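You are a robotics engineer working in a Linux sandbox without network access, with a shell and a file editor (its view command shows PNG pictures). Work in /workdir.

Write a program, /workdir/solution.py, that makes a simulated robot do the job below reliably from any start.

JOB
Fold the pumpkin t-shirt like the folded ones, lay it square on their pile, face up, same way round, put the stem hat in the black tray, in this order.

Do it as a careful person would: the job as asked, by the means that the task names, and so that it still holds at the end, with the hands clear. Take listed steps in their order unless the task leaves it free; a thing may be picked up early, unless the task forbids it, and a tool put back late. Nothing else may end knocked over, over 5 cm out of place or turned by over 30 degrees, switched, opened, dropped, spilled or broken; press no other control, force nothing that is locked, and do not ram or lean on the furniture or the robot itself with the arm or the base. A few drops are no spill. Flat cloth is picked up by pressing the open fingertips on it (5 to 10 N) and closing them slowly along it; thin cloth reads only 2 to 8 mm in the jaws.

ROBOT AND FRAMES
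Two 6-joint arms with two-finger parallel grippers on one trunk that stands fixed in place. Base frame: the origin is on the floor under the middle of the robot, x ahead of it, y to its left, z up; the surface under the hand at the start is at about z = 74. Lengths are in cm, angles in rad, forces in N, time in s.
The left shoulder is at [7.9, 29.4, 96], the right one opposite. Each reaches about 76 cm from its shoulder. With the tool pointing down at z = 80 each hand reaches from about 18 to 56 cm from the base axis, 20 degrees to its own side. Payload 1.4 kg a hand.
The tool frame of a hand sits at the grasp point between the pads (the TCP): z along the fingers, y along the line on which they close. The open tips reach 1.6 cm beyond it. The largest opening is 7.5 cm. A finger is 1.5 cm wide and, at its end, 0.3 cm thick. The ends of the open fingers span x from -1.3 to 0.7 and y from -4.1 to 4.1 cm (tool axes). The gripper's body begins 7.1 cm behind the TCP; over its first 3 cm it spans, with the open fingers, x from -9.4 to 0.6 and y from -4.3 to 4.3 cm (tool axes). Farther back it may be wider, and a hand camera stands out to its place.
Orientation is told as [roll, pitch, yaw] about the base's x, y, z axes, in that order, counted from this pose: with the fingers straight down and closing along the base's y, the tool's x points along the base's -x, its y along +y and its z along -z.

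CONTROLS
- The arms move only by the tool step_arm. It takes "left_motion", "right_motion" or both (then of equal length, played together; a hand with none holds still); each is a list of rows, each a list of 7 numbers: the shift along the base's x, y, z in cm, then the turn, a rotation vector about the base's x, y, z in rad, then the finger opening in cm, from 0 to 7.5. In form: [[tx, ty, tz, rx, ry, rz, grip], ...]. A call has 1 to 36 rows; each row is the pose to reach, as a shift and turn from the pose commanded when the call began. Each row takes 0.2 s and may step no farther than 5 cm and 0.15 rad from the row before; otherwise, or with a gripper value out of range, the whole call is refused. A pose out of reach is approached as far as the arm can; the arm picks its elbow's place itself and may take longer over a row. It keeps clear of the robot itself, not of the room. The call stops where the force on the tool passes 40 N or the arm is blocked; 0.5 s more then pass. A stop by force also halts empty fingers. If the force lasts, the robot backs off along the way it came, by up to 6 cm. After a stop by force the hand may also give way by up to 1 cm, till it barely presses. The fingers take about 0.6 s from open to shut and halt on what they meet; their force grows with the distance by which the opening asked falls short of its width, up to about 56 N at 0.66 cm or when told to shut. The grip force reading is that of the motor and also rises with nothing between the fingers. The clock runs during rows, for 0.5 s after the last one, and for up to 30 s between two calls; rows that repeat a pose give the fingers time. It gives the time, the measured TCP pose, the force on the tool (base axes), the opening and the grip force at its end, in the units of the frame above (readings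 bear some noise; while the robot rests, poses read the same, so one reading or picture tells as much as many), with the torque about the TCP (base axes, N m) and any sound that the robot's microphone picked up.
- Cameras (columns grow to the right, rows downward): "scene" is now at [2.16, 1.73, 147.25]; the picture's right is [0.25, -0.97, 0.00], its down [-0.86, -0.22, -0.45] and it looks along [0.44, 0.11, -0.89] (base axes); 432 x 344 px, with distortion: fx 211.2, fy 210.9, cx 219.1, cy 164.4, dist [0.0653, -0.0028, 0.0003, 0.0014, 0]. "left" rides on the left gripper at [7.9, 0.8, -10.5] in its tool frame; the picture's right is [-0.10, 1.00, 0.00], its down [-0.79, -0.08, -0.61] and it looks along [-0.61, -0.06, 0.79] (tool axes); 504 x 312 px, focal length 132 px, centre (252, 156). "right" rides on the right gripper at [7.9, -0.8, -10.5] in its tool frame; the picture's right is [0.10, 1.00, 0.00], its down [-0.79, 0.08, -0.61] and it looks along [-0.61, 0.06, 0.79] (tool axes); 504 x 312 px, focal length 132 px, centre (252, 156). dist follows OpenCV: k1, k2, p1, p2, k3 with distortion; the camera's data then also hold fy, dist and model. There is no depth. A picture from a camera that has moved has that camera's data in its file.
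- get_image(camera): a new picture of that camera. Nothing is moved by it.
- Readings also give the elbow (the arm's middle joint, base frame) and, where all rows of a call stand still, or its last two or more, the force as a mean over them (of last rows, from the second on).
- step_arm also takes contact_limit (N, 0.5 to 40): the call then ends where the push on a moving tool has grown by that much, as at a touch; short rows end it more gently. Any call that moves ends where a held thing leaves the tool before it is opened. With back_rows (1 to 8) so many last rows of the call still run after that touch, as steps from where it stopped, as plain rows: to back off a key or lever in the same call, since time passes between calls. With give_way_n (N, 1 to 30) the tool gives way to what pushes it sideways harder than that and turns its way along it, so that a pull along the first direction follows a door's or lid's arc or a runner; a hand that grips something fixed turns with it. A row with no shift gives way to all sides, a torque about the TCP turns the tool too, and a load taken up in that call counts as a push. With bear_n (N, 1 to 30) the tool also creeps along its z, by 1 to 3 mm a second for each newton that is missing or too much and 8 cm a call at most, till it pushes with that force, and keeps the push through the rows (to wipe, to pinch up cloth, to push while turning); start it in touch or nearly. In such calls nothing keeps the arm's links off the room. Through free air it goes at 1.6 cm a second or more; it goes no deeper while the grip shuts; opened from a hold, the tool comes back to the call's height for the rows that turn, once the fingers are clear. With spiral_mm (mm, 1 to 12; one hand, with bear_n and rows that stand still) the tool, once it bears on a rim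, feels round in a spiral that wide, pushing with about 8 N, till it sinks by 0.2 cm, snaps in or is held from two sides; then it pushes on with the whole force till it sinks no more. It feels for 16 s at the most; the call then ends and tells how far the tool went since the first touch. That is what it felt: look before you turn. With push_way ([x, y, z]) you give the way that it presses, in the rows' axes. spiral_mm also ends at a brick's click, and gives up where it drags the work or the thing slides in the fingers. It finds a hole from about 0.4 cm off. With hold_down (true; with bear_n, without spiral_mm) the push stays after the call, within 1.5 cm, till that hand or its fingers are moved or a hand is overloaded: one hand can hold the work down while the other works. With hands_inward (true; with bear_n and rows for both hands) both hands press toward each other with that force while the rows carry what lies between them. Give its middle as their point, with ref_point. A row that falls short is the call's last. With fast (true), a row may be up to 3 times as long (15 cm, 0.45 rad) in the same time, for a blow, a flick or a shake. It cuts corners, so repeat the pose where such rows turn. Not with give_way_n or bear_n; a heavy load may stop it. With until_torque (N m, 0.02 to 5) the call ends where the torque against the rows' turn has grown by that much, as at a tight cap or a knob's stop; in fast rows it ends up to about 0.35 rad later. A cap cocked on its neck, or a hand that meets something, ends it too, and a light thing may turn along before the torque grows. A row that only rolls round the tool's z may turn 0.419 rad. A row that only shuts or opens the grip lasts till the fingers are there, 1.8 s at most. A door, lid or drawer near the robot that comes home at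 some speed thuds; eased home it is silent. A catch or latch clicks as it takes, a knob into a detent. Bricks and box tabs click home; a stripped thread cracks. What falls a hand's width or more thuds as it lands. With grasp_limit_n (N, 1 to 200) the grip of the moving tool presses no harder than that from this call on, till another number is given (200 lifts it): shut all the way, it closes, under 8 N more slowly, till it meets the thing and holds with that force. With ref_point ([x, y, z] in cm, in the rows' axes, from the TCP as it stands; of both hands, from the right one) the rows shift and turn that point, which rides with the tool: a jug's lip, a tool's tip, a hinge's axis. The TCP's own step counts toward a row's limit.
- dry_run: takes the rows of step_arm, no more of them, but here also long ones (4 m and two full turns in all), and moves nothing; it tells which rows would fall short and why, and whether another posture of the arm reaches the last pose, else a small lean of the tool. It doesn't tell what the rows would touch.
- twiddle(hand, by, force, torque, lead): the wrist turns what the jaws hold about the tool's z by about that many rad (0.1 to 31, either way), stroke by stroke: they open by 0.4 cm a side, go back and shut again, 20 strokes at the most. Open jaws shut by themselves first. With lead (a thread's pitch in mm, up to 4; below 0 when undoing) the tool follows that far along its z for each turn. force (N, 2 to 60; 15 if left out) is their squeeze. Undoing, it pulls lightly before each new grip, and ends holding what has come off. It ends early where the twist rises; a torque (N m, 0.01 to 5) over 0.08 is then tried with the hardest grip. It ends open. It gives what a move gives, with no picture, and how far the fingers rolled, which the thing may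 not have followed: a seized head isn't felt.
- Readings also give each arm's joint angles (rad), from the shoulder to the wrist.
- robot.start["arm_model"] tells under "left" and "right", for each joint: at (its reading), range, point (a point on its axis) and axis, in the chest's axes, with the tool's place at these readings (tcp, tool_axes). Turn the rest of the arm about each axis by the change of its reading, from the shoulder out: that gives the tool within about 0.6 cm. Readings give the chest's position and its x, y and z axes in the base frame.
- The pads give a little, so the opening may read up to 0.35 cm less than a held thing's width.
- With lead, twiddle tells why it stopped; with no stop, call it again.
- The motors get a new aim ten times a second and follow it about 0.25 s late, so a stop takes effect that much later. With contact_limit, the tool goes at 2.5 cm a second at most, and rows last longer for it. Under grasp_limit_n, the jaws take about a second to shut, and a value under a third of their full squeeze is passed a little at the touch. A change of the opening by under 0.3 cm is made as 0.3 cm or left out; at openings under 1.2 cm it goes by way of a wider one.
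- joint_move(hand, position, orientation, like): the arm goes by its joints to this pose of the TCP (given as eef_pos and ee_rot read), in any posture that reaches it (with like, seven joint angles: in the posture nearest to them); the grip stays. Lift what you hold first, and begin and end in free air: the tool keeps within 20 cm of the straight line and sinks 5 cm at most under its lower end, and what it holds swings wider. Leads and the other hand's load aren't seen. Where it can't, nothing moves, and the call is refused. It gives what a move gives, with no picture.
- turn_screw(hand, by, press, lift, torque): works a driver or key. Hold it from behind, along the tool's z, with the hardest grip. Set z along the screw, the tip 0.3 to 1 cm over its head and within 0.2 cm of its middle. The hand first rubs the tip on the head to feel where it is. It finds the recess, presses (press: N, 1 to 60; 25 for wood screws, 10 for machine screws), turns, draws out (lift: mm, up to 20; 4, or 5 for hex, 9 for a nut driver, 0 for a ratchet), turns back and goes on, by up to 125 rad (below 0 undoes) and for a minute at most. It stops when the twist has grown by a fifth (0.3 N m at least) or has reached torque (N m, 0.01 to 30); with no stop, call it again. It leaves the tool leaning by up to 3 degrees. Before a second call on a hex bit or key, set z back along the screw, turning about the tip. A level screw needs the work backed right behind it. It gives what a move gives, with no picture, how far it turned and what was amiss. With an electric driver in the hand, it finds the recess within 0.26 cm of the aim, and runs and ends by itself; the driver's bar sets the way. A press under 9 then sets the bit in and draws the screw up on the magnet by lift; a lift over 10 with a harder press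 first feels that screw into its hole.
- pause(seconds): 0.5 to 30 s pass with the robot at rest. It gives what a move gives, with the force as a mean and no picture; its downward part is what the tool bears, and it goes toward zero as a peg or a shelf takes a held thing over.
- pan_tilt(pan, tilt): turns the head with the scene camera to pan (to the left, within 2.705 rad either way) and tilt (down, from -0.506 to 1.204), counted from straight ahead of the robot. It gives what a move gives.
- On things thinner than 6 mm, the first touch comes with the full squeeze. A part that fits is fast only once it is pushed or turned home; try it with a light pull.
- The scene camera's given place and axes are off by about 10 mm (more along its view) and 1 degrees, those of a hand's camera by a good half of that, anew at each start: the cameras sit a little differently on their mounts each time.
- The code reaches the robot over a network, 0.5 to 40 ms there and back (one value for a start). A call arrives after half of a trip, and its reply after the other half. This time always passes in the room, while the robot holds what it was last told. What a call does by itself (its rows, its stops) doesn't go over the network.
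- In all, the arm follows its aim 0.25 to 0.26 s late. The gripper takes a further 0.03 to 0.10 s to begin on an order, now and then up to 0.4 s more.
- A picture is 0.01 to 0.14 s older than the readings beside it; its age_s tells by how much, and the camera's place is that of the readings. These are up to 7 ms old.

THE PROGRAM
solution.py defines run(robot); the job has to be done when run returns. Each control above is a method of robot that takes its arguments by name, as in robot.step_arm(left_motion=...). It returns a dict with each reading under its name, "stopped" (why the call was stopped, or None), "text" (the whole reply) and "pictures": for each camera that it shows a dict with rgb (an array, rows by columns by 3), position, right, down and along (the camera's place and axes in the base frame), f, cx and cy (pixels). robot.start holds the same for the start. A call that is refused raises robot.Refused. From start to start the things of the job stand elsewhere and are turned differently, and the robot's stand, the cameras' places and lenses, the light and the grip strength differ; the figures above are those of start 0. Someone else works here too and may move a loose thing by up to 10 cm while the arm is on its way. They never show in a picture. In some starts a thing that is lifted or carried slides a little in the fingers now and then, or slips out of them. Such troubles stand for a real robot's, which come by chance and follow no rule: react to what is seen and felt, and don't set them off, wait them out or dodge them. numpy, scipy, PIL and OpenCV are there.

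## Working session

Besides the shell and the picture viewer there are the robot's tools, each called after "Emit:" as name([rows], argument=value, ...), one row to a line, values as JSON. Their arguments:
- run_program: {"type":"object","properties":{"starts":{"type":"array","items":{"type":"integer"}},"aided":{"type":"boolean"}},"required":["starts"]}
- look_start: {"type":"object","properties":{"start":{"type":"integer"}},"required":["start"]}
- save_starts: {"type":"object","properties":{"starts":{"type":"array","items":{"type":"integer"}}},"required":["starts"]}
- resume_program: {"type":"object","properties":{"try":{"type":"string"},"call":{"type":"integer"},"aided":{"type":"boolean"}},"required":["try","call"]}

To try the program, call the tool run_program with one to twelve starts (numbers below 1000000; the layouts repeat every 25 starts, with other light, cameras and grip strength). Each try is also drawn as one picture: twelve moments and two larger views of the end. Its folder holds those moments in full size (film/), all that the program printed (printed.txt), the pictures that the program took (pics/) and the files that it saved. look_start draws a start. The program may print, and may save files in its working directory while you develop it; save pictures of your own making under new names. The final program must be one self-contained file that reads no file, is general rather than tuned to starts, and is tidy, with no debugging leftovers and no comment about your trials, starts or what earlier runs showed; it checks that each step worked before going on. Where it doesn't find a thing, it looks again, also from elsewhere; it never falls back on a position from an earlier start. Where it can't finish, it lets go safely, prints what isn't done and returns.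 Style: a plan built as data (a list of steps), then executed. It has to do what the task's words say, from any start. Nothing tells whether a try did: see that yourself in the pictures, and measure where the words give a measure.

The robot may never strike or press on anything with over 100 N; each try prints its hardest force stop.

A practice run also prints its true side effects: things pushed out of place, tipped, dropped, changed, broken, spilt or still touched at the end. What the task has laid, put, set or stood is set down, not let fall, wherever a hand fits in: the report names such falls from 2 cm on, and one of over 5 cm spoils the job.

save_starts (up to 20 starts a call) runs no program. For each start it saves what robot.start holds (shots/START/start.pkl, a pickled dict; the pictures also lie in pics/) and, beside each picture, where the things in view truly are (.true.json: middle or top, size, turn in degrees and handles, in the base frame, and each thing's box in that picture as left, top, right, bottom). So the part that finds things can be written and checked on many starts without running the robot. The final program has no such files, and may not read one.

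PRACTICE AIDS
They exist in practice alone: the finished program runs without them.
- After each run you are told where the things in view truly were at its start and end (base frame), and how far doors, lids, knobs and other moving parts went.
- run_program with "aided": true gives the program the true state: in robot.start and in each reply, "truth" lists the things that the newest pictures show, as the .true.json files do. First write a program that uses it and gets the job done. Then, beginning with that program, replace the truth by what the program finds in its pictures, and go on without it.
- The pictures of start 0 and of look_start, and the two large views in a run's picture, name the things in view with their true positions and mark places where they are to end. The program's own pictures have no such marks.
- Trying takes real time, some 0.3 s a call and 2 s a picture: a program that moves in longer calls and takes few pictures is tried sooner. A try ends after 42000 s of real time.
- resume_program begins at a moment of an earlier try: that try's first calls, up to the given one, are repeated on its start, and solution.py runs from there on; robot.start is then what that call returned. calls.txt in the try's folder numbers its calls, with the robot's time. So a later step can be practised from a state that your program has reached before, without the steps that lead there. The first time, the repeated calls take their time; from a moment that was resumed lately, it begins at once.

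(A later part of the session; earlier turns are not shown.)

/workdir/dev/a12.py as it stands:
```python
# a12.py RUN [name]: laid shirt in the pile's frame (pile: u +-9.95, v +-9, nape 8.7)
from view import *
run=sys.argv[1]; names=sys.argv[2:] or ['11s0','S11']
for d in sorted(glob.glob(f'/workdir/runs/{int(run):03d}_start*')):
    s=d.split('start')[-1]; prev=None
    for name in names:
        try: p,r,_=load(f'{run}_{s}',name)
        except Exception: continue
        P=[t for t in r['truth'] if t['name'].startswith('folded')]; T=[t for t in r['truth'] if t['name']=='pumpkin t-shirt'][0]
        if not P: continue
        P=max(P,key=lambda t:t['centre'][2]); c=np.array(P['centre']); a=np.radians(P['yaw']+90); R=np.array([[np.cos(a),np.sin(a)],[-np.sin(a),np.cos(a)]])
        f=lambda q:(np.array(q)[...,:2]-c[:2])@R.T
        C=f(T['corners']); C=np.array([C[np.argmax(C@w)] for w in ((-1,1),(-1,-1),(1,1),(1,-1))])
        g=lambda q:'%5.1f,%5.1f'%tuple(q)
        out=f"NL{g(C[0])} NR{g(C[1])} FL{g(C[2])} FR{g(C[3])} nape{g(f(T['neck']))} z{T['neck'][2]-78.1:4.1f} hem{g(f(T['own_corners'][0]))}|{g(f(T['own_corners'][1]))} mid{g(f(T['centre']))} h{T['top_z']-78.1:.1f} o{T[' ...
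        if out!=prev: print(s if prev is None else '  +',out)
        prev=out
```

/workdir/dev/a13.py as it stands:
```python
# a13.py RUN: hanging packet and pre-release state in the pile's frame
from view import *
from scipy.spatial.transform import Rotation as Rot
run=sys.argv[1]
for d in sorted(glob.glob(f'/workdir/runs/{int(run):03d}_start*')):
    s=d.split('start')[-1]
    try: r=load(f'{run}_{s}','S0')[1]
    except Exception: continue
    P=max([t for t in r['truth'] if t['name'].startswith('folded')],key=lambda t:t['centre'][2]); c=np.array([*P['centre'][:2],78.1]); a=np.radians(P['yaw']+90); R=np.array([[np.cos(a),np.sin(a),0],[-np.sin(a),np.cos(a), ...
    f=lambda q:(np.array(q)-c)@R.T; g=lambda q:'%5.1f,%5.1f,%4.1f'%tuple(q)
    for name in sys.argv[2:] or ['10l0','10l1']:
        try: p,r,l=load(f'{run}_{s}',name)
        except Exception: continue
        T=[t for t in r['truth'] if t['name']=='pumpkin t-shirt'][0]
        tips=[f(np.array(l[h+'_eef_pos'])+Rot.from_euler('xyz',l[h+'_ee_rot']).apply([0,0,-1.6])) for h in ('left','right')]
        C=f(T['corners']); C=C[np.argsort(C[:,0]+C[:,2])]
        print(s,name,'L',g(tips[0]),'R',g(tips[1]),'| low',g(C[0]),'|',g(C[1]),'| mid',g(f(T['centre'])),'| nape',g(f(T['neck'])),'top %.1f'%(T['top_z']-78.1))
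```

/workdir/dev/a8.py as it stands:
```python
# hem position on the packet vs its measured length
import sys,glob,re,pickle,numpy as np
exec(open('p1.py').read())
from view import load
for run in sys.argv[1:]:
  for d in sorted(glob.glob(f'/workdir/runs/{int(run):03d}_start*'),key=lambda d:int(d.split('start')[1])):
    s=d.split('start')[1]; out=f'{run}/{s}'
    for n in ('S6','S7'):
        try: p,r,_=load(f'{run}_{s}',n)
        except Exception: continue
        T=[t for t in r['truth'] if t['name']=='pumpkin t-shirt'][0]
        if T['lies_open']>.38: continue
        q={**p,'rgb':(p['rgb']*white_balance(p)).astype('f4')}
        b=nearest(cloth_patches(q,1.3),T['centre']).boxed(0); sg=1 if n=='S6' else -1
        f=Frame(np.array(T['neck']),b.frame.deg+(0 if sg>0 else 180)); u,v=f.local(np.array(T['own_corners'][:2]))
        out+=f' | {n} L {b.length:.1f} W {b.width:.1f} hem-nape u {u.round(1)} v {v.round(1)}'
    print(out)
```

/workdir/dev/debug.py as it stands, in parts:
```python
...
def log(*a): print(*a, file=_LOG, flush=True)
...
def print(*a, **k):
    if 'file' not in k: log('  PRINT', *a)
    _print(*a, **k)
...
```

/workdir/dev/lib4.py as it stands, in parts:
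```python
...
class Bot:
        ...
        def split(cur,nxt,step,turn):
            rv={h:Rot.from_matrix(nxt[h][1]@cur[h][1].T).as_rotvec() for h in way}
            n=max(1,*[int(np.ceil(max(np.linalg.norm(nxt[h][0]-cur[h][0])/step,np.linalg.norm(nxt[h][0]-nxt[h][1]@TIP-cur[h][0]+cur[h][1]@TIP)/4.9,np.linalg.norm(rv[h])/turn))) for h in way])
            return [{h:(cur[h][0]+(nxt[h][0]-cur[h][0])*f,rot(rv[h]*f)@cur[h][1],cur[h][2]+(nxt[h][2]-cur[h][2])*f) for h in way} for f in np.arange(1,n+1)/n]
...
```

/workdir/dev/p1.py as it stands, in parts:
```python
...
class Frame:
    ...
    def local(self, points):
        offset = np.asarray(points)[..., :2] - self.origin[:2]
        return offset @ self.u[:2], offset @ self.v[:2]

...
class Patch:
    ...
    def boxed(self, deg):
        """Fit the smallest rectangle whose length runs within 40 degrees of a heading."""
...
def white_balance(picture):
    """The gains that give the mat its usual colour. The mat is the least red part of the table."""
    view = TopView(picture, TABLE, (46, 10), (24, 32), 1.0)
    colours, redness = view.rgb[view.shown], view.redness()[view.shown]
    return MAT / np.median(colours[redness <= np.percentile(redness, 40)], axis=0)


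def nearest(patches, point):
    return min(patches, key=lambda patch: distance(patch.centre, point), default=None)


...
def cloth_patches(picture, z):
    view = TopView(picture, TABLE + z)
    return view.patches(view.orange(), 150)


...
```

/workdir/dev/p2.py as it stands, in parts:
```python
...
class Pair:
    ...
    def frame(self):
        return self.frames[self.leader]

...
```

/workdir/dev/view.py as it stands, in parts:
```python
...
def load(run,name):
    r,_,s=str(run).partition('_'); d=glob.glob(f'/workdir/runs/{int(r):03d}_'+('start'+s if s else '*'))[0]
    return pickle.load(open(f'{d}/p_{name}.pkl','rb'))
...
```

View /workdir/v/o.png

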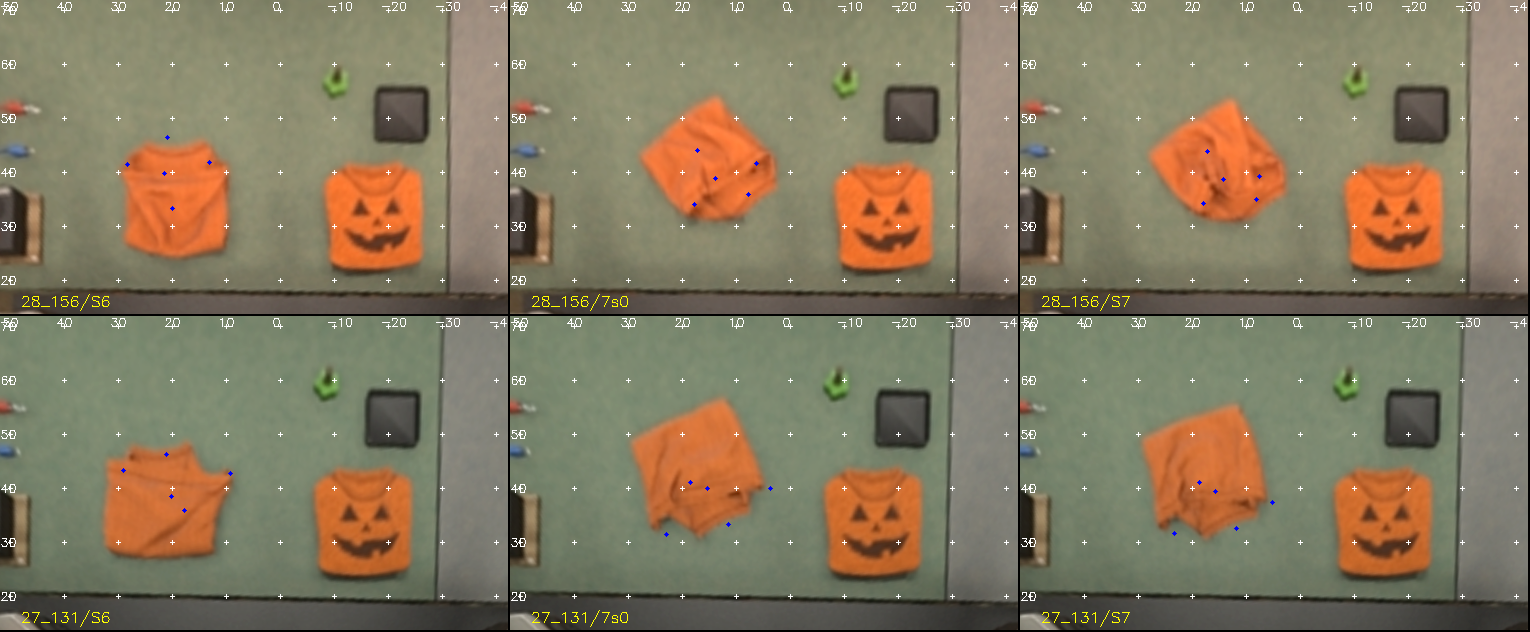

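```bash
cd /workdir/dev; cat > a14.py <<'E'
import re,glob,sys,numpy as np
from view import *
import p1; from p1 import *
np.set_printoptions(precision=1,suppress=True,linewidth=200)
rows=[]
for d in sorted(glob.glob('/workdir/runs/0[2-9]*_start*')):
    run=int(d.split('/')[-1][:3]); s=int(d.split('start')[-1])
    if str(run) not in sys.argv[1:]: continue
    try: L=open(d+'/log.txt').read()
    except Exception: continue
    m=re.search(r'== (\d+) turn the folded(.*?)(\n== |\Z)',L,re.S)
    if not m: continue
    k=int(m[1]); pre=re.findall(r'box \[(.*?)\] (\S+)',L[:m.start()])
    if not pre: continue
    deg=float(pre[-1][1]); out=f'{s%25:2d} {run}_{s} {deg:5.1f}'
    P=re.findall(r'press l\[(.*?)\]\[(.*?)\] F\[(.*?)\].*\n\d+ \[\d+\] drag l\[(.*?)\]\[(.*?)\] F\[(.*?)\]',m[2])
    pics=re.findall(rf'pic ({k}s\d+)',m[2])
    for (a,ar,af,b,br,bf),n in zip(P,pics):
        a,ar,af,b,br,bf=[np.array(x.split(),float) for x in (a,ar,af,b,br,bf)]
        p,r,_=load(f'{run}_{s}',n); p={**p,'rgb':(p['rgb']*white_balance(p)).astype('f4')}
        q=nearest(cloth_patches(p,1.3),b).boxed(0)
        t=br[2]-ar[2]
        out+=f' | z{a[2]:.1f} F{bf[2]:.0f} sh{(b-a)[:2]} yaw {ar[2]:.0f} by {t:.0f} -> {q.frame.deg:.0f}'
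        if abs(t)>120: out+=f' lost {(q.frame.deg-180-deg)-t:.0f}'
    rows.append(out)
print('\n'.join(sorted(rows)))
E
python3 a14.py 20 21 24 27 28
```

```text
 0 20_50   2.0 | z75.0 F13 sh[-5.3 -3.7] yaw 81 by -194 -> -7 lost 5
 0 21_75  -9.0 | z74.9 F11 sh[ 0.4 -1.6] yaw 73 by -180 -> -11 lost -2 | z75.0 F12 sh[-2.3 -1.6] yaw -25 by 13 -> 0
 0 24_100   0.0 | z75.0 F12 sh[ 3.9 -1.6] yaw 73 by -187 -> 6 lost 13
 0 27_125   0.0 | z74.9 F12 sh[ 5.4 -1.8] yaw 72 by -187 -> -1 lost 6
 0 28_150  -2.0 | z74.8 F12 sh[ 5.2 -3.1] yaw 74 by -185 -> 7 lost 14
 1 20_51  -6.0 | z74.8 F13 sh[-4.4 -2.6] yaw 86 by -183 -> -1 lost 8
 1 21_76   1.0 | z74.7 F12 sh[ 1.3 -2.4] yaw 89 by -191 -> -6 lost 4
 1 24_101  -9.0 | z74.8 F11 sh[ 4.4 -2. ] yaw 81 by -179 -> 0 lost 8
 1 27_126  -6.0 | z74.6 F13 sh[ 5.7 -3.2] yaw 85 by -181 -> 1 lost 8
 1 28_151  -6.0 | z74.6 F11 sh[ 5.3 -3.4] yaw 84 by -181 -> 0 lost 7
 2 20_52  -4.0 | z75.1 F11 sh[-2.8 -8.3] yaw 76 by -188 -> 17 lost 29 | z74.8 F12 sh[-0.8 -2.6] yaw -12 by -22 -> -3
 2 21_77   0.0 | z75.0 F12 sh[ 0.3 -6.3] yaw 78 by -190 -> -6 lost 4
 2 24_102  -3.0 | z74.9 F10 sh[ 4.5 -4.6] yaw 70 by -184 -> 0 lost 7
 2 27_127   2.0 | z74.8 F12 sh[ 4.3 -2.6] yaw 68 by -190 -> 1 lost 9
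 2 28_152   8.0 | z75.1 F12 sh[ 5.5 -1.9] yaw 70 by -196 -> 1 lost 9
 3 20_53   1.0 | z75.2 F12 sh[-3.2 -6.1] yaw 70 by -192 -> -1 lost 10
 3 24_103   9.0 | z75.3 F11 sh[2.2 2.8] yaw 63 by -196 -> 23 lost 30 | z75.1 F9 sh[-1.4 -0.1] yaw -19 by -27 -> 0
 3 27_128  -4.0 | z75.0 F11 sh[4.5 0. ] yaw 56 by -183 -> 6 lost 13
 3 28_153   0.0 | z75.1 F11 sh[ 4.2 -1.9] yaw 58 by -187 -> 0 lost 7
 4 20_54   2.0 | z75.1 F11 sh[-2.8 -4.1] yaw 67 by -194 -> 34 lost 46 | z75.1 F11 sh[-1.3  0.1] yaw -15 by -36 -> -5
 4 21_79   0.0 | z74.8 F11 sh[ 1.6 -2.2] yaw 62 by -192 -> 12 lost 24 | z74.9 F11 sh[-0.5  1.7] yaw -31 by -11 -> 0
 4 24_104   0.0 | z75.0 F12 sh[ 5.4 -1.5] yaw 58 by -189 -> -7 lost 2
 4 27_129  -5.0 | z74.9 F12 sh[ 5.5 -2.3] yaw 58 by -185 -> -2 lost 8
 4 28_154  -4.0 | z74.9 F12 sh[ 6.1 -1.9] yaw 56 by -185 -> -5 lost 4
 5 20_55   1.0 | z74.9 F14 sh[-4.4 -5.1] yaw 83 by -193 -> 8 lost 20
 5 21_80   6.0 | z74.8 F10 sh[ 2.4 -1.5] yaw 84 by -195 -> 6 lost 15
 5 24_105  -3.0 | z74.9 F11 sh[ 4.7 -3.5] yaw 75 by -185 -> -2 lost 6
 5 27_130  -1.0 | z74.7 F11 sh[ 5.2 -1.3] yaw 74 by -187 -> -6 lost 2
 5 28_155   0.0 | z74.8 F11 sh[ 5.  -2.4] yaw 77 by -188 -> -3 lost 5
 6 20_56   1.0 | z74.8 F13 sh[-3.8 -5.1] yaw 86 by -191 -> -4 lost 6
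 6 21_81  -3.0 | z74.7 F12 sh[-0.5 -3.4] yaw 82 by -186 -> 5 lost 14
 6 24_106   0.0 | z74.7 F12 sh[ 3.4 -0.3] yaw 72 by -188 -> 20 lost 28 | z74.9 F9 sh[-1.5  0.3] yaw -13 by -21 -> 0
 6 27_131  -6.0 | z74.7 F11 sh[ 5. -2.] yaw 72 by -182 -> 20 lost 28 | z75.0 F8 sh[-1.3  0.4] yaw -10 by -25 -> 18 | z75.0 F10 sh[-1.2  0.4] yaw -11 by -23 -> 17 | z75.0 F9 sh[-1.   0.2] yaw -13 by -19 -> 16
 6 28_156  -2.0 | z74.7 F12 sh[ 4.7 -1.5] yaw 74 by -186 -> 40 lost 48 | z74.9 F11 sh[-2.1  1.4] yaw -1 by -44 -> 40 | z75.0 F11 sh[-2.   1.2] yaw -1 by -44 -> 40 | z75.0 F9 sh[-2.1  1.3] yaw 0 by -45 -> 35
 7 21_82   0.0 | z74.9 F11 sh[-0.2 -5.9] yaw 93 by -189 -> -10 lost -1
 7 24_107   0.0 | z74.7 F12 sh[ 3.7 -1.5] yaw 83 by -187 -> 3 lost 10
 7 27_132   6.0 | z74.8 F10 sh[ 4.5 -2. ] yaw 84 by -193 -> -6 lost 1
 7 28_157  -3.0 | z74.6 F12 sh[ 3.9 -2.8] yaw 83 by -185 -> 24 lost 32 | z74.9 F12 sh[-0.6 -0.2] yaw -1 by -30 -> -5
 8 20_58  -5.0 | z75.0 F12 sh[-4.9 -4.6] yaw 73 by -187 -> 9 lost 21
 8 24_108   8.0 | z75.2 F10 sh[4.5 3.4] yaw 65 by -197 -> 1 lost 10
 8 27_133  -5.0 | z74.7 F12 sh[5.2 1.7] yaw 62 by -183 -> -1 lost 7
 8 28_158   3.0 | z74.7 F12 sh[5.2 0.5] yaw 67 by -192 -> -5 lost 4
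 9 20_59   7.0 | z74.8 F12 sh[-2.  -4.8] yaw 93 by -199 -> 16 lost 28 | z75.0 F12 sh[-1.   0.2] yaw -3 by -18 -> 0
 9 21_84  -1.0 | z74.7 F11 sh[ 0.4 -7. ] yaw 94 by -190 -> 15 lost 26 | z75.1 F10 sh[-0.4 -0.6] yaw -1 by -18 -> 2
 9 27_134  -2.0 | z74.6 F11 sh[ 5.7 -1.8] yaw 82 by -186 -> 8 lost 16
 9 28_159   0.0 | z74.6 F11 sh[ 4.6 -5.2] yaw 85 by -188 -> -4 lost 4
10 20_60   2.0 | z75.4 F11 sh[-6.6 -6.2] yaw 80 by -195 -> 39 lost 52 | z75.0 F11 sh[-1.1 -2.7] yaw 0 by -44 -> -6
10 21_85  -4.0 | z75.1 F11 sh[ 0.6 -4.6] yaw 72 by -186 -> 0 lost 10
10 24_110  -6.0 | z75.0 F10 sh[ 5.6 -0.2] yaw 61 by -183 -> -4 lost 5
10 27_135  -5.0 | z74.9 F11 sh[ 5.  -1.1] yaw 63 by -183 -> -2 lost 6
10 28_160  -2.0 | z74.9 F10 sh[ 5.2 -2.5] yaw 67 by -186 -> 0 lost 8
11 20_61   0.0 | z75.3 F12 sh[-6.2 -3.6] yaw 71 by -191 -> -2 lost 9
11 24_111  -5.0 | z75.4 F13 sh[ 3.7 -1.6] yaw 60 by -182 -> 6 lost 13
11 27_136  -1.0 | z75.1 F10 sh[4.4 1.3] yaw 59 by -187 -> 1 lost 9
11 28_161  -1.0 | z75.1 F12 sh[4.9 1.1] yaw 60 by -187 -> 0 lost 8
```

```bash
cd /workdir/dev; python3 a1.py 28; python3 a8.py 28; python3 a13.py 28; python3 a12.py 28; K=5 python3 sv.py 12 28/S3,S5,S6,S7/150-161
```

```text
150 w[19.3 19.1 18.5] hem v[-5.9  5.5] tipL[31.1 -2.3] tipR[28.2  3.4] top77.5 |l o0.22 in0.4 d[ 1.4 21.4  4.5] n1 |l o0.2 in-0.4 d[-0.1 22.2  3.2] n3
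151 w[18.6 18.4 18.8] hem v[-4.6  5.6] tipL[29.7 -4.7] tipR[31.1  2.7] top76.5 |l o0.22 in1.0 d[ 1.2 21.8  4.5] n3 |l o0.22 in-0.1 d[ 0.9 21.9  3.5] n1
152 w[17.5 17.7 17.5] hem v[-5.1  5.3] tipL[31.6 -5. ] tipR[29.5  4. ] top77.6 |l o0.28 in1.4 d[ 1.8 21.6  4.8] n1 |l o0.17 in0.3 d[ 0.1 22.   3.1] n1
153 w[20.8 20.6 20.3] hem v[-7.9  6.6] tipL[30.2 -4. ] tipR[30.3  1.2] top76.9 |l o0.19 in1.1 d[ 1.4 21.8  5.3] n1 |r o0.19 in2.6 d[-0.9 20.4  4.4] n1
154 w[16.3 16.3 17. ] hem v[-2.7  3.7] tipL[31.6 -4.7] tipR[31.5  6.2] top76.7 |l o0.35 in1.5 d[ 1.7 21.9  5.3] n2 |r o0.3 in1.5 d[-1.1 20.3  6.1] n2
155 w[17.3 17.5 17.8] hem v[-6.2  5.5] tipL[31.1 -4.4] tipR[29.9  4.4] top76.9 |l o0.22 in1.0 d[ 1.4 21.7  4.9] n2 |l o0.15 in0.6 d[ 1.1 21.8  4.5] n2
156 w[20.3 19.4 19.1] hem v[-7.8  6.5] tipL[25.  -0.7] tipR[31.4 -0.3] top77.7 |l o0.24 in1.2 d[ 0.8 21.5  4.5] n5 |l o0.16 in-0.4 d[ 1.  22.   1.6] n3
157 w[18.8 19.  19.3] hem v[-5.6  4.9] tipL[30.7 -2.9] tipR[31.   2.6] top78.1 |l o0.21 in0.3 d[ 1.5 21.8  4.2] n1 |l o0.22 in0.1 d[ 0.7 21.1  3.1] n3
158 w[18.7 18.6 18.7] hem v[-6.3  5.6] tipL[31.1 -4.8] tipR[29.8  3. ] top76.5 |l o0.23 in1.7 d[ 1.3 21.6  5. ] n1 |r o0.17 in0.3 d[-1.  20.5  4.9] n6
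159 w[18.  18.4 18.8] hem v[-4.8  6.5] tipL[32.  -4.1] tipR[29.8  4.6] top77.4 |l o0.25 in1.7 d[ 1.7 21.3  4.4] n1 |l o0.17 in1.1 d[ 0.  22.2  3.9] n1
160 w[15.8 16.8 18.3] hem v[-5.   4.5] tipL[30.7 -3.6] tipR[26.4 -1.6] top78.6 |l o0.17 in1.6 d[ 1.6 21.4  4.4] n2 |l o0.15 in1.2 d[ 1.  22.   3.4] n2
161 w[17.  17.3 18. ] hem v[-6.8  5. ] tipL[30.9 -5.4] tipR[30.4  2.1] top76.6 |l o0.27 in1.3 d[ 1.2 21.6  5. ] n2 |r o0.24 in2.3 d[-0.6 20.3  4.7] n1
28/150 | S6 L 19.8 W 17.9 hem-nape u [-3.9 -3.7] v [-5.5  5.8] | S7 L 21.0 W 18.0 hem-nape u [-3.6 -3.7] v [-5.6  5.5]
28/151 | S6 L 20.2 W 18.0 hem-nape u [-4.5 -4.6] v [-3.9  6.2] | S7 L 21.4 W 17.7 hem-nape u [-4.3 -4.4] v [-4.1  5.9]
28/152 | S6 L 19.3 W 17.4 hem-nape u [-2.7 -3.8] v [-5.3  4.3] | S7 L 20.6 W 17.6 hem-nape u [-2.8 -3.4] v [-5.4  4. ]
28/153 | S6 L 20.8 W 19.6 hem-nape u [-3.5 -4.9] v [-6.5  6.6] | S7 L 22.0 W 19.5 hem-nape u [-3.5 -4.6] v [-6.9  6.7]
28/154 | S6 L 20.4 W 15.8 hem-nape u [-3.8 -5.8] v [-4.1  3.4] | S7 L 21.5 W 16.3 hem-nape u [-3.1 -5.4] v [-4.8  2.6]
28/155 | S6 L 19.8 W 16.9 hem-nape u [-4.6 -4.5] v [-6.3  5.3] | S7 L 21.3 W 17.2 hem-nape u [-4.  -4.3] v [-6.4  5.2]
28/156 | S6 L 19.7 W 18.4 hem-nape u [-5.1 -4.7] v [-7.4  7.7] | S7 L 19.9 W 18.7 hem-nape u [-5.  -3.2] v [-8.5  3. ]
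28/157 | S6 L 20.3 W 18.2 hem-nape u [-4.8 -5.1] v [-4.8  5.6] | S7 L 21.3 W 18.6 hem-nape u [-3.9 -5.3] v [-5.7  5.1]
28/158 | S6 L 20.3 W 19.0 hem-nape u [-3.7 -6.2] v [-7.2  5. ] | S7 L 21.2 W 19.1 hem-nape u [-3.5 -5.8] v [-7.4  4.7]
28/159 | S6 L 20.3 W 18.0 hem-nape u [-3.  -5.8] v [-4.3  6.7] | S7 L 21.4 W 17.6 hem-nape u [-2.3 -6.1] v [-4.7  6.2]
28/160 | S6 L 20.1 W 16.9 hem-nape u [-5.3 -5. ] v [-5.7  4. ] | S7 L 20.8 W 16.9 hem-nape u [-4.4 -4.9] v [-6.3  3. ]
28/161 | S6 L 19.2 W 17.0 hem-nape u [-2.9 -4.2] v [-5.8  4.7] | S7 L 20.3 W 17.2 hem-nape u [-2.6 -4. ] v [-6.1  4.4]
150 10l0 L -10.9,  6.0,18.5 R -10.0, -3.9,18.3 | low  -8.7, -9.2, 4.3 | -10.8, -8.5, 6.9 | mid  -9.3,  1.0,10.9 | nape -10.9,  2.6,17.7 top 20.5
150 10l1 L   3.6,  5.2, 3.4 R   4.3, -4.9, 2.8 | low  -8.0,  9.6, 0.7 |  -8.5, -8.7, 1.7 | mid  -1.1,  0.6, 1.6 | nape   3.3,  1.6, 3.1 top 5.0
151 10l0 L  -9.2,  7.7,18.6 R  -9.2, -4.5,18.7 | low -11.3, -7.1, 7.4 |  -8.5, -7.7, 6.7 | mid  -8.4,  2.2,12.3 | nape -10.3,  2.3,17.9 top 21.6
151 10l1 L   4.7,  7.0, 3.1 R   4.3, -5.3, 2.8 | low  -6.3, 11.2, 1.0 |  -8.1, -7.1, 3.0 | mid  -0.2,  1.9, 1.7 | nape   3.2,  1.4, 2.8 top 5.4
152 10l0 L -10.7,  4.5,17.8 R  -9.7, -7.6,17.8 | low  -9.3, -9.6, 6.2 |  -6.8,  6.8, 4.5 | mid  -9.6, -0.8,11.1 | nape -11.9, -1.0,16.4 top 19.9
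152 10l1 L   4.0,  5.8, 3.6 R   4.8, -6.1, 2.8 | low  -8.5,  7.5, 1.2 |  -6.0, -9.1, 1.3 | mid  -0.2,  0.1, 1.9 | nape   2.7,  0.2, 3.4 top 5.9
153 10l0 L -12.6,  5.6,18.2 R -12.0, -5.0,18.1 | low -13.2, -9.1, 6.4 | -10.2, -9.7, 6.1 | mid -10.9,  0.5,10.9 | nape -13.2,  0.9,17.0 top 20.7
153 10l1 L   4.4,  4.6, 3.7 R   4.9, -5.7, 2.7 | low  -7.8, 10.0, 0.7 |  -7.9, -9.6, 1.2 | mid  -0.4,  0.0, 1.3 | nape   3.4, -0.3, 3.0 top 5.5
154 10l0 L  -8.8,  5.9,18.1 R  -9.8, -5.0,18.1 | low  -6.9, -8.5, 4.6 | -12.0,  8.2,19.9 | mid  -9.2,  0.1,12.3 | nape -11.0,  1.2,18.2 top 21.4
154 10l1 L   5.0,  5.3, 3.7 R   4.1, -5.5, 2.9 | low  -7.6, -7.0, 2.0 |  -7.5,  8.8, 2.6 | mid  -0.4,  0.7, 1.8 | nape   3.1,  0.8, 3.5 top 6.1
155 10l0 L  -8.7,  4.1,17.9 R  -8.7, -6.0,18.0 | low  -4.3,  6.8, 5.5 |  -9.1, -9.1,10.4 | mid  -7.9, -0.7,11.5 | nape  -9.7, -0.4,18.0 top 20.2
155 10l1 L   4.6,  4.8, 3.2 R   4.1, -5.2, 2.7 | low  -7.6,  8.0, 2.2 |  -7.2, -8.2, 1.9 | mid  -0.3,  0.2, 1.7 | nape   3.5,  0.2, 3.4 top 5.2
157 10l0 L -10.0,  6.0,18.2 R  -9.8, -3.0,18.2 | low  -7.5, -6.7, 3.3 |  -5.9, 11.0, 5.0 | mid  -8.8,  2.2,10.6 | nape -10.4,  1.5,17.0 top 19.3
157 10l1 L   4.7,  5.8, 3.1 R   4.8, -3.7, 2.7 | low  -7.4, 11.5,-0.3 |  -7.8, -6.6, 2.5 | mid  -0.2,  2.2, 1.4 | nape   3.7,  1.3, 2.7 top 5.0
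158 10l0 L -13.3,  5.6,17.8 R -11.5, -5.6,18.3 | low  -9.9,  8.8, 7.2 |  -6.9, -9.7, 5.5 | mid -11.2, -0.9,11.0 | nape -13.0, -1.8,17.6 top 20.2
158 10l1 L   4.0,  6.2, 3.4 R   5.3, -5.1, 2.9 | low  -8.6,  9.4, 0.8 |  -7.4, -8.9, 2.1 | mid  -0.7,  0.1, 1.4 | nape   4.0, -1.3, 2.8 top 5.1
159 10l0 L  -9.4,  6.1,17.9 R  -9.4, -4.8,18.1 | low  -4.1,  7.2, 5.3 | -10.4, -8.4,13.0 | mid  -8.3, -0.9,11.4 | nape -10.2, -0.0,18.3 top 20.3
159 10l1 L   4.3,  6.8, 3.1 R   4.0, -4.2, 2.8 | low  -7.6,  8.5, 0.8 |  -7.8, -8.6, 1.3 | mid  -0.7, -0.2, 1.7 | nape   3.5,  0.9, 3.5 top 5.5
160 10l0 L -12.4,  5.9,18.3 R -12.6, -3.8,18.3 | low  -8.7,  8.7, 3.9 |  -9.4, -7.3, 4.7 | mid -11.6,  1.0,11.8 | nape -13.5, -0.4,17.5 top 20.2
160 10l1 L   4.6,  5.7, 3.6 R   4.4, -3.9, 2.8 | low  -8.9,  9.1, 0.7 |  -8.3, -7.2, 1.1 | mid  -0.9,  1.2, 1.6 | nape   3.2, -0.4, 2.6 top 5.5
161 10l0 L -13.7,  4.6,17.9 R -12.7, -7.3,17.9 | low  -9.8, -8.2, 4.1 |  -8.8,  8.6, 3.3 | mid -11.5,  0.3,10.5 | nape -13.3, -0.9,17.2 top 19.6
161 10l1 L   3.5,  4.8, 3.8 R   4.0, -6.9, 2.8 | low  -9.5, -7.6, 0.6 |  -8.9,  9.8, 0.8 | mid  -1.1,  0.8, 1.5 | nape   3.4, -1.1, 3.2 top 5.1
150 NL -8.1,  9.6 NR -8.6, -8.8 FL  7.6,  9.9 FR  8.3, -7.7 nape  8.7,  1.8 z 0.7 hem  7.2,  6.7|  7.6, -3.9 mid -0.7,  0.6 h3.8 o0.27
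  + NL -8.0,  9.2 NR -8.7, -9.2 FL  7.7, 10.0 FR  8.4, -8.5 nape  8.9,  0.7 z 0.8 hem  7.3,  6.7|  7.7, -4.7 mid -0.7,  0.0 h3.7 o0.27
151 NL -6.2, 11.3 NR -7.8, -7.0 FL 10.0, 11.3 FR  8.6, -7.5 nape 10.7,  2.6 z-0.2 hem  8.1,  5.8|  8.1, -4.3 mid  0.6,  2.2 h4.1 o0.28
  + NL -7.7, 10.0 NR -9.8, -8.4 FL  7.7,  8.8 FR  7.1, -8.9 nape  8.6,  0.5 z 0.1 hem  6.5,  4.0|  6.4, -5.9 mid -1.1,  0.6 h4.0 o0.28
152 NL -7.8,  7.8 NR -5.9, -9.0 FL 10.1,  8.8 FR 10.3, -6.8 nape  9.9,  1.2 z 1.9 hem  9.3,  4.8|  8.8, -2.1 mid  0.7,  0.2 h3.6 o0.26
  + NL -7.9,  8.0 NR -7.3, -8.8 FL 10.1,  8.7 FR  8.3, -8.3 nape  9.2, -0.4 z 1.7 hem  9.2,  4.6|  8.1, -2.6 mid  0.0,  0.0 h3.4 o0.27
153 NL -7.8, 10.0 NR -8.0, -9.6 FL  8.8,  8.2 FR  9.2, -9.0 nape  9.6,  0.3 z 0.7 hem  7.8,  5.8|  8.3, -6.7 mid  0.0,  0.0 h4.3 o0.3
154 NL -7.9,  8.9 NR -7.5, -7.1 FL  9.2,  9.7 FR  9.3, -6.9 nape  9.4,  1.6 z 0.3 hem  9.0,  5.8|  6.9, -1.5 mid  0.1,  0.9 h3.6 o0.26
  + NL -8.1,  8.5 NR -8.6, -7.5 FL  9.0,  9.2 FR  8.1, -8.5 nape  8.7,  0.2 z 0.7 hem  8.6,  5.3|  6.3, -2.0 mid -0.5,  0.2 h3.7 o0.27
155 NL -6.7,  7.1 NR -5.0, -8.9 FL 10.5,  9.4 FR 12.0, -5.7 nape 11.7,  1.2 z 0.2 hem  8.3,  7.9| 10.0, -3.7 mid  2.1,  0.1 h4.2 o0.27
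  + NL -7.4,  7.1 NR -6.1, -9.0 FL  8.5, 10.0 FR 11.6, -5.9 nape  9.4, -0.3 z 0.6 hem  8.3,  8.1|  9.7, -3.7 mid  0.9, -0.1 h4.6 o0.27
157 NL -6.3, 11.5 NR -7.0, -6.6 FL 10.9, 10.3 FR 11.4, -6.7 nape 11.5,  2.0 z-1.7 hem  9.3,  7.1|  7.7, -3.5 mid  1.7,  2.2 h3.0 o0.3
  + NL -8.2, 10.2 NR -9.5, -7.5 FL  8.2,  9.3 FR  7.9, -9.2 nape  9.2, -0.4 z 0.1 hem  7.7,  5.4|  4.5, -5.7 mid -0.9,  0.3 h3.5 o0.3
158 NL -8.6,  9.4 NR -7.5, -8.9 FL  9.0,  9.3 FR  9.2, -8.4 nape  8.8, -0.7 z 1.3 hem  7.6,  7.2|  5.8, -4.0 mid -0.4,  0.1 h3.7 o0.3
159 NL -7.7,  8.5 NR -8.0, -8.5 FL  9.2,  8.3 FR  8.2, -7.4 nape  8.3,  1.5 z 2.1 hem  8.3,  4.6|  4.6, -5.8 mid -0.4, -0.1 h4.4 o0.26
160 NL -8.1,  9.6 NR -8.2, -6.7 FL 10.3,  7.8 FR  8.8, -7.6 nape 10.1, -0.2 z 0.3 hem  7.8,  6.0|  7.3, -2.0 mid  0.2,  1.5 h3.6 o0.27
  + NL -8.2,  9.5 NR -8.5, -6.7 FL  8.4,  8.5 FR  8.5, -7.7 nape  9.3, -0.3 z 0.6 hem  7.7,  5.9|  7.1, -2.2 mid -0.3,  1.3 h3.8 o0.27
161 NL -8.2,  9.6 NR -8.8, -7.8 FL  9.4,  8.6 FR  9.0, -8.5 nape 10.4, -0.7 z 0.3 hem  7.9,  5.2|  7.9, -4.1 mid  0.1,  0.8 h3.2 o0.3
```

View /workdir/v/o.png

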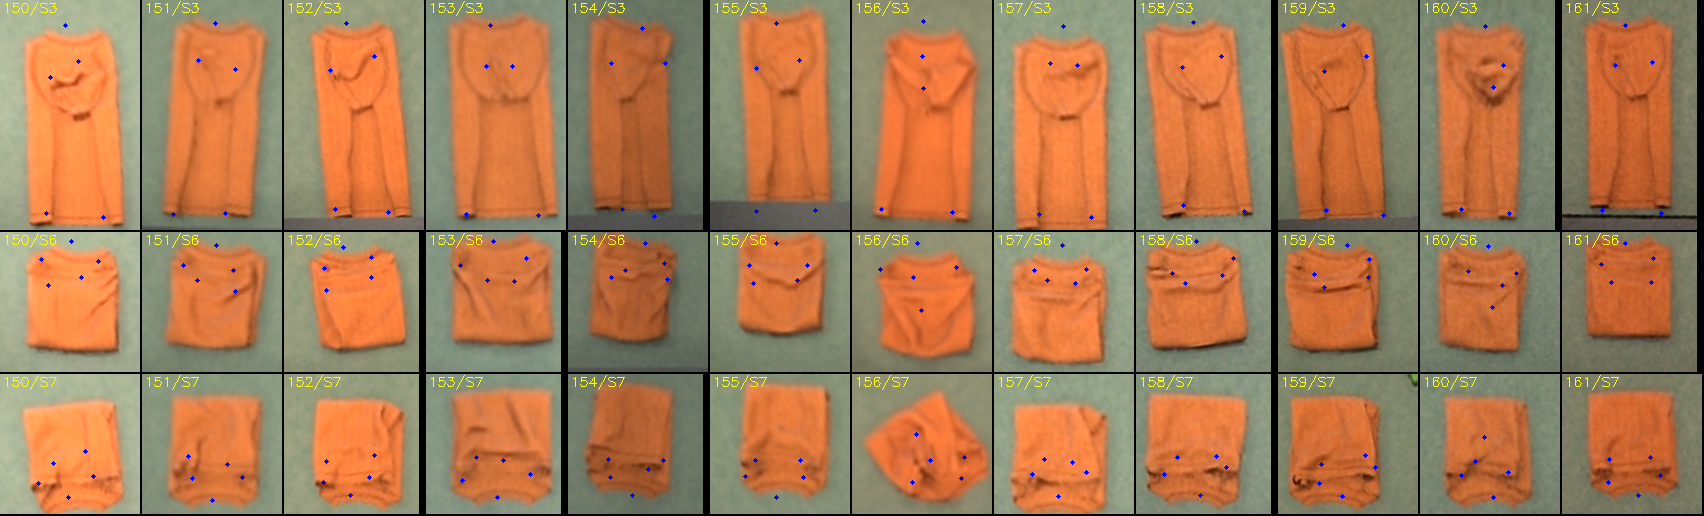

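```bash
cd /workdir/dev; cat a12.py; for s in 150 151 152 153 154 155 157 158 159 160 161; do echo $s $(grep match_face ../runs/028_start$s/log.txt | sed 's/  > match_face//' | tr '\n' '|'); done; K=12 python3 fin.py 4 28/150-161
```

```text
# a12.py RUN [name]: laid shirt in the pile's frame (pile: u +-9.95, v +-9, nape 8.7)
from view import *
run=sys.argv[1]; names=sys.argv[2:] or ['11s0','S11']
for d in sorted(glob.glob(f'/workdir/runs/{int(run):03d}_start*')):
    s=d.split('start')[-1]; prev=None
    for name in names:
        try: p,r,_=load(f'{run}_{s}',name)
        except Exception: continue
        P=[t for t in r['truth'] if t['name'].startswith('folded')]; T=[t for t in r['truth'] if t['name']=='pumpkin t-shirt'][0]
        if not P: continue
        P=max(P,key=lambda t:t['centre'][2]); c=np.array(P['centre']); a=np.radians(P['yaw']+90); R=np.array([[np.cos(a),np.sin(a)],[-np.sin(a),np.cos(a)]])
        f=lambda q:(np.array(q)[...,:2]-c[:2])@R.T
        C=f(T['corners']); C=np.array([C[np.argmax(C@w)] for w in ((-1,1),(-1,-1),(1,1),(1,-1))])
        g=lambda q:'%5.1f,%5.1f'%tuple(q)
        out=f"NL{g(C[0])} NR{g(C[1])} FL{g(C[2])} FR{g(C[3])} nape{g(f(T['neck']))} z{T['neck'][2]-78.1:4.1f} hem{g(f(T['own_corners'][0]))}|{g(f(T['own_corners'][1]))} mid{g(f(T['centre']))} h{T['top_z']-78.1:.1f} o{T['lies_open']}"
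        if out!=prev: print(s if prev is None else '  +',out)
        prev=out
150 shift [-0.14 1.37] turn 2.0 q0.96| shift [-0.21 0.63] turn 0.0 q0.96|
151 shift [2.57 2.94] turn -5.0 q0.94| shift [0.08 0.79] turn -5.0 q0.91|
152 shift [1.62 0.14] turn 8.0 q0.99| shift [ 0.6 -0.16] turn 2.0 q0.97|
153 shift [0.03 0.68] turn 1.0 q0.98|
154 shift [1.32 1.49] turn 1.0 q0.98| shift [0.5 0.34] turn -1.0 q0.92|
155 shift [3.48 0.32] turn 7.0 q0.96| shift [ 1.38 -0.48] turn -2.0 q0.81|
157 shift [3.38 2.86] turn -2.0 q0.96| shift [0.69 0.11] turn -10.0 q0.86| shift [0.67 0.28] turn -8.0 q0.88| shift [0.74 0.2 ] turn -6.0 q0.87|
158 shift [0.43 0.23] turn 3.0 q0.97|
159 shift [-0.15 0.47] turn 4.0 q0.97|
160 shift [1.73 1.24] turn -8.0 q0.97| shift [0.78 0.74] turn -3.0 q0.92|
161 shift [0.83 0.65] turn -1.0 q0.99|
```

View /workdir/v/o.png

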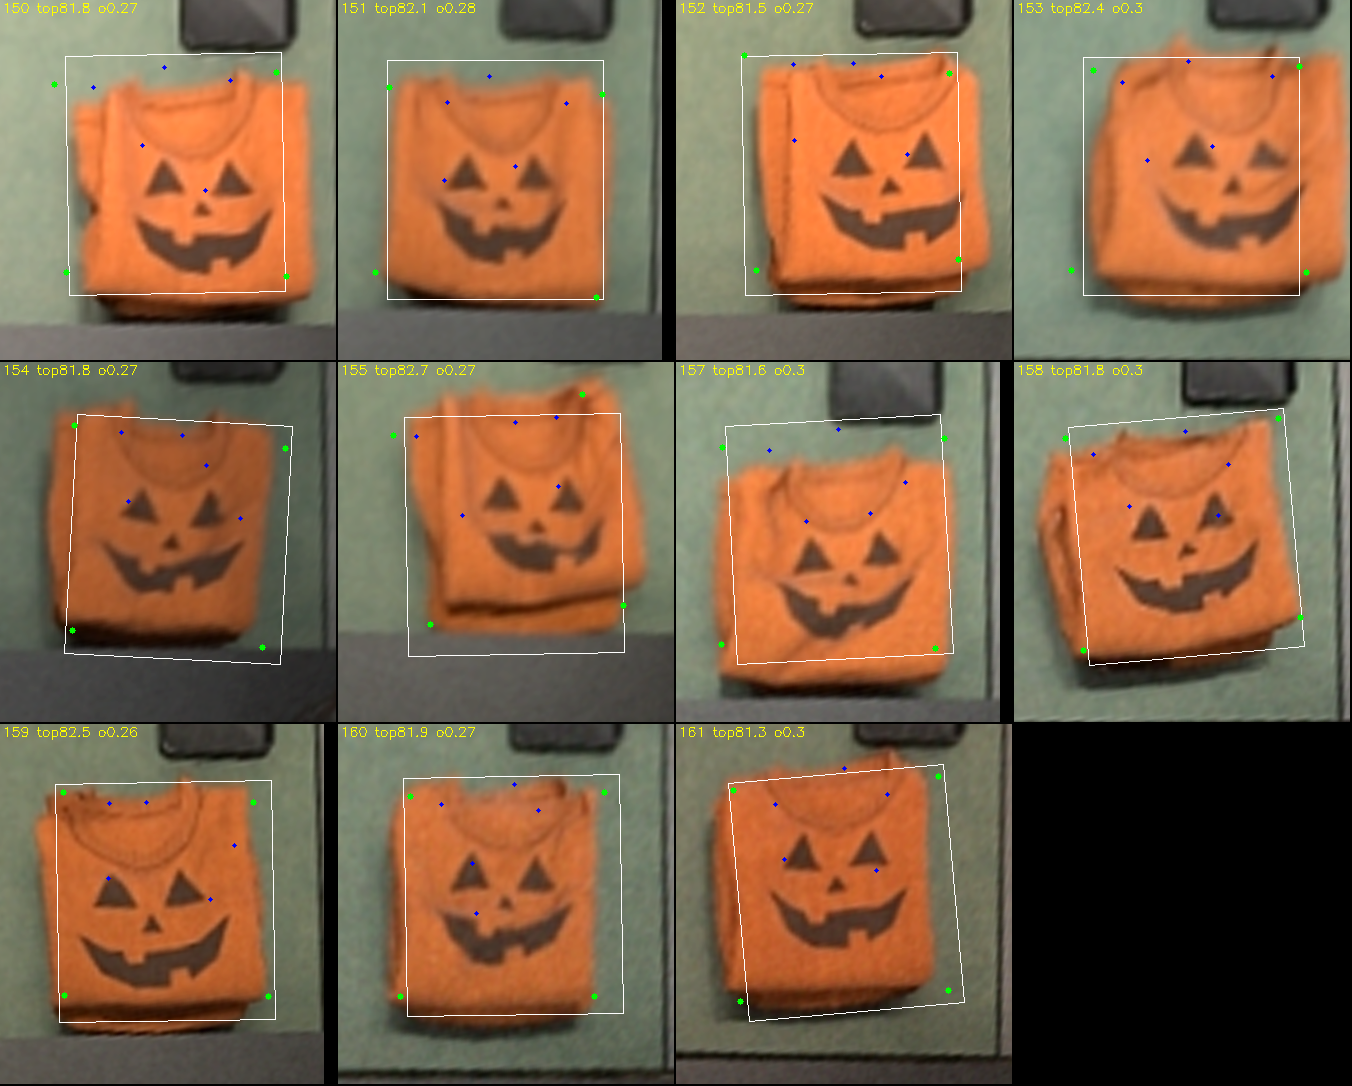

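```bash
cd /workdir/dev; cat > a15.py <<'E'
from view import *
from p1 import *
for name in ('S6','7s0','S7'):
  out=[]
  for d in sorted(glob.glob('/workdir/runs/02[478]_start*')):
    run=int(d.split('/')[-1][:3]); s=int(d.split('start')[-1])
    if '== 7 turn' not in open(d+'/log.txt').read(): continue
    try: p,r,_=load(f'{run}_{s}',name)
    except Exception: continue
    T=[t for t in r['truth'] if t['name']=='pumpkin t-shirt'][0]
    p={**p,'rgb':(p['rgb']*white_balance(p)).astype('f4')}
    q=nearest(cloth_patches(p,1.3),T['centre']).boxed(20); u,v=q.frame.local(q.points)
    out.append(f"{s}:{(u<u.min()+2).sum()/(u>u.max()-2).sum():.2f}/{q.frame.deg:.0f}")
  print(name,' '.join(out))
E
python3 a15.py; cat fake.py
```

```text
S6 100:1.73/-4 101:1.18/-7 102:1.05/-3 103:1.70/10 104:1.09/-5 105:1.15/-3 106:1.50/0 107:1.47/0 108:1.36/7 110:1.50/-4 111:1.38/-5 125:1.52/0 126:1.74/-7 127:1.46/0 128:1.84/-4 129:1.20/-5 130:1.32/-3 131:3.54/-8 132:1.46/6 133:1.64/-6 134:1.19/0 135:1.33/-5 136:1.37/1 150:1.68/-1 151:1.17/-6 152:1.62/7 153:1.73/0 154:1.43/-5 155:1.16/0 156:1.14/3 157:1.36/0 158:1.30/3 159:1.78/1 160:1.78/0 161:1.57/-1
7s0 100:0.68/6 101:0.61/0 102:0.76/0 103:0.62/23 104:0.91/-7 105:0.62/-2 106:0.59/20 107:0.55/3 108:0.61/1 110:0.56/-4 111:0.68/6 125:0.53/-1 126:0.64/1 127:0.59/1 128:0.55/6 129:0.86/-2 130:0.80/-6 131:0.55/20 132:0.59/-6 133:0.68/-1 134:0.87/8 135:0.69/-2 136:0.68/1 150:0.56/7 151:0.72/0 152:0.48/1 153:0.63/0 154:0.75/-5 155:0.66/-3 156:0.70/41 157:0.72/24 158:0.63/-5 159:0.73/-4 160:0.61/0 161:0.55/0
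S7 100:0.68/6 101:0.61/0 102:0.76/0 103:0.59/0 104:0.91/-7 105:0.62/-2 106:0.52/0 107:0.55/3 108:0.61/1 110:0.56/-4 111:0.68/6 125:0.53/-1 126:0.64/1 127:0.59/1 128:0.55/6 129:0.86/-2 130:0.80/-6 131:0.44/16 132:0.59/-6 133:0.68/-1 134:0.87/8 135:0.69/-2 136:0.68/1 150:0.56/7 151:0.72/0 152:0.48/1 153:0.63/0 154:0.75/-5 155:0.66/-3 156:0.74/35 157:0.74/-5 158:0.63/-5 159:0.73/-4 160:0.61/0 161:0.55/0
# offline smoke test: an ideal robot that returns saved pictures
import sys,pickle,glob,json,os,numpy as np,runpy
from scipy.spatial.transform import Rotation as Rot
from view import load
def things(n): return json.load(open(glob.glob(f'/workdir/shots/{n}/pics/*scene.true.json')[0]))['things']
def centre(n,name): return np.array([t for t in things(n) if t['name']==name][0]['centre'])*[1,1,0]
class Fake:
    class Refused(Exception): pass
    def __init__(s,n):
        s.start=pickle.load(open(f'/workdir/shots/0/start.pkl','rb')); s.s=dict(s.start); s.s['stopped']=None; s.s['text']=''; s.phase=0; s.n=n
    def step_arm(s,**kw):
        s.s=dict(s.s); n=None
        for h in ('left','right'):
            m=kw.get(h+'_motion')
            if m is None: continue
            m=np.array(m); assert len(m)<=36 and n in (None,len(m)); n=len(m)
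            full=np.vstack([np.zeros(7),m]); st=np.linalg.norm(np.diff(full[:,:3],axis=0),axis=1).max(); r=Rot.from_rotvec(full[:,3:6]); tr=(r[1:]*r[:-1].inv()).magnitude().max()
            assert st<=5 and tr<=.15 and m[:,6].min()>=0 and m[:,6].max()<=7.5,(st,tr)
            s.s[h+'_eef_pos']=np.array(s.s[h+'_eef_pos'])+m[-1,:3]; s.s[h+'_ee_rot']=list((Rot.from_rotvec(m[-1,3:6])*Rot.from_euler('xyz',s.s[h+'_ee_rot'])).as_euler('xyz'))
            s.s[h+'_opening']=round(max(.8,m[-1,6]),2)
            if 'bear_n' in kw: s.s[h+'_eef_pos'][2]=75.8
        s.s['time_s']+=.2*n+.5; return s.s
    def get_image(s,camera):
        if camera!='scene': return s.s
        p=[s.start['pictures']['scene'],None,load('15_0','B')[0],load('15_0','P')[0],load('15_0','X')[0],load('15_0','T')[0],load('19_0','Y')[0],load('19_0','Y')[0]][s.phase]
        if p is None: p=dict(s.start['pictures']['scene'])
        d=centre(s.n,'pumpkin t-shirt')-centre(0,'pumpkin t-shirt'); d[0]*=s.phase<3
        return {**s.s,'pictures':{'scene':{**p,'position':p['position']+d}}}
    def pan_tilt(s,**k): return s.s
    def pause(s,**k): return s.s
os.makedirs('/tmp/f',exist_ok=True); os.chdir('/tmp/f')
for n in sys.argv[1:]:
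    os.environ['START']=n; g=runpy.run_path('/workdir/solution.py'); G=g['run'].__globals__; r=Fake(int(n)%25)
    G['match']=lambda *a,**k:(np.zeros(3),1.); G['mount_error']=lambda *a:np.zeros(3); G['white_balance']=lambda p:np.array([1.05,1.22,1.27]); ft=G['find_tray']; G['find_tray']=lambda p,*a: None if a else ft(p)
    fh=G['find_hat']; G['find_hat']=lambda p,near,within=None: near if within else (near if r.phase==7 else fh(p,near))
    G['Pinch'].left_behind=lambda s,p:False; G['match_face']=lambda a,b:(a.frame.shifted(np.array([1.5,0,0])),.9)
    def stepper(st,phase):
        def act(job): job.bias=np.array([1.3,.5,0]); st.act(job); r.phase=phase; job.see_shirt() if phase==3 else job.see_packet() if phase==5 else 0
        return st._replace(act=act)
    P=G['PLAN']
    for i,st in enumerate(P):
        for key,ph in (('left side',1),('right side',2),('pull',3),('hem up',4),('round',5),('lay it',6),('hat',7)):
            if key in st.name: P[i]=stepper(st,ph)
        if 'left side' in st.name: P[i]=P[i]._replace(done=lambda job,d=st.done:d(job) or r.phase>=1)
    if 'D' in G: G['D'].resume=None
    g['run'](r); print(n,'t',round(r.s['time_s']))
```

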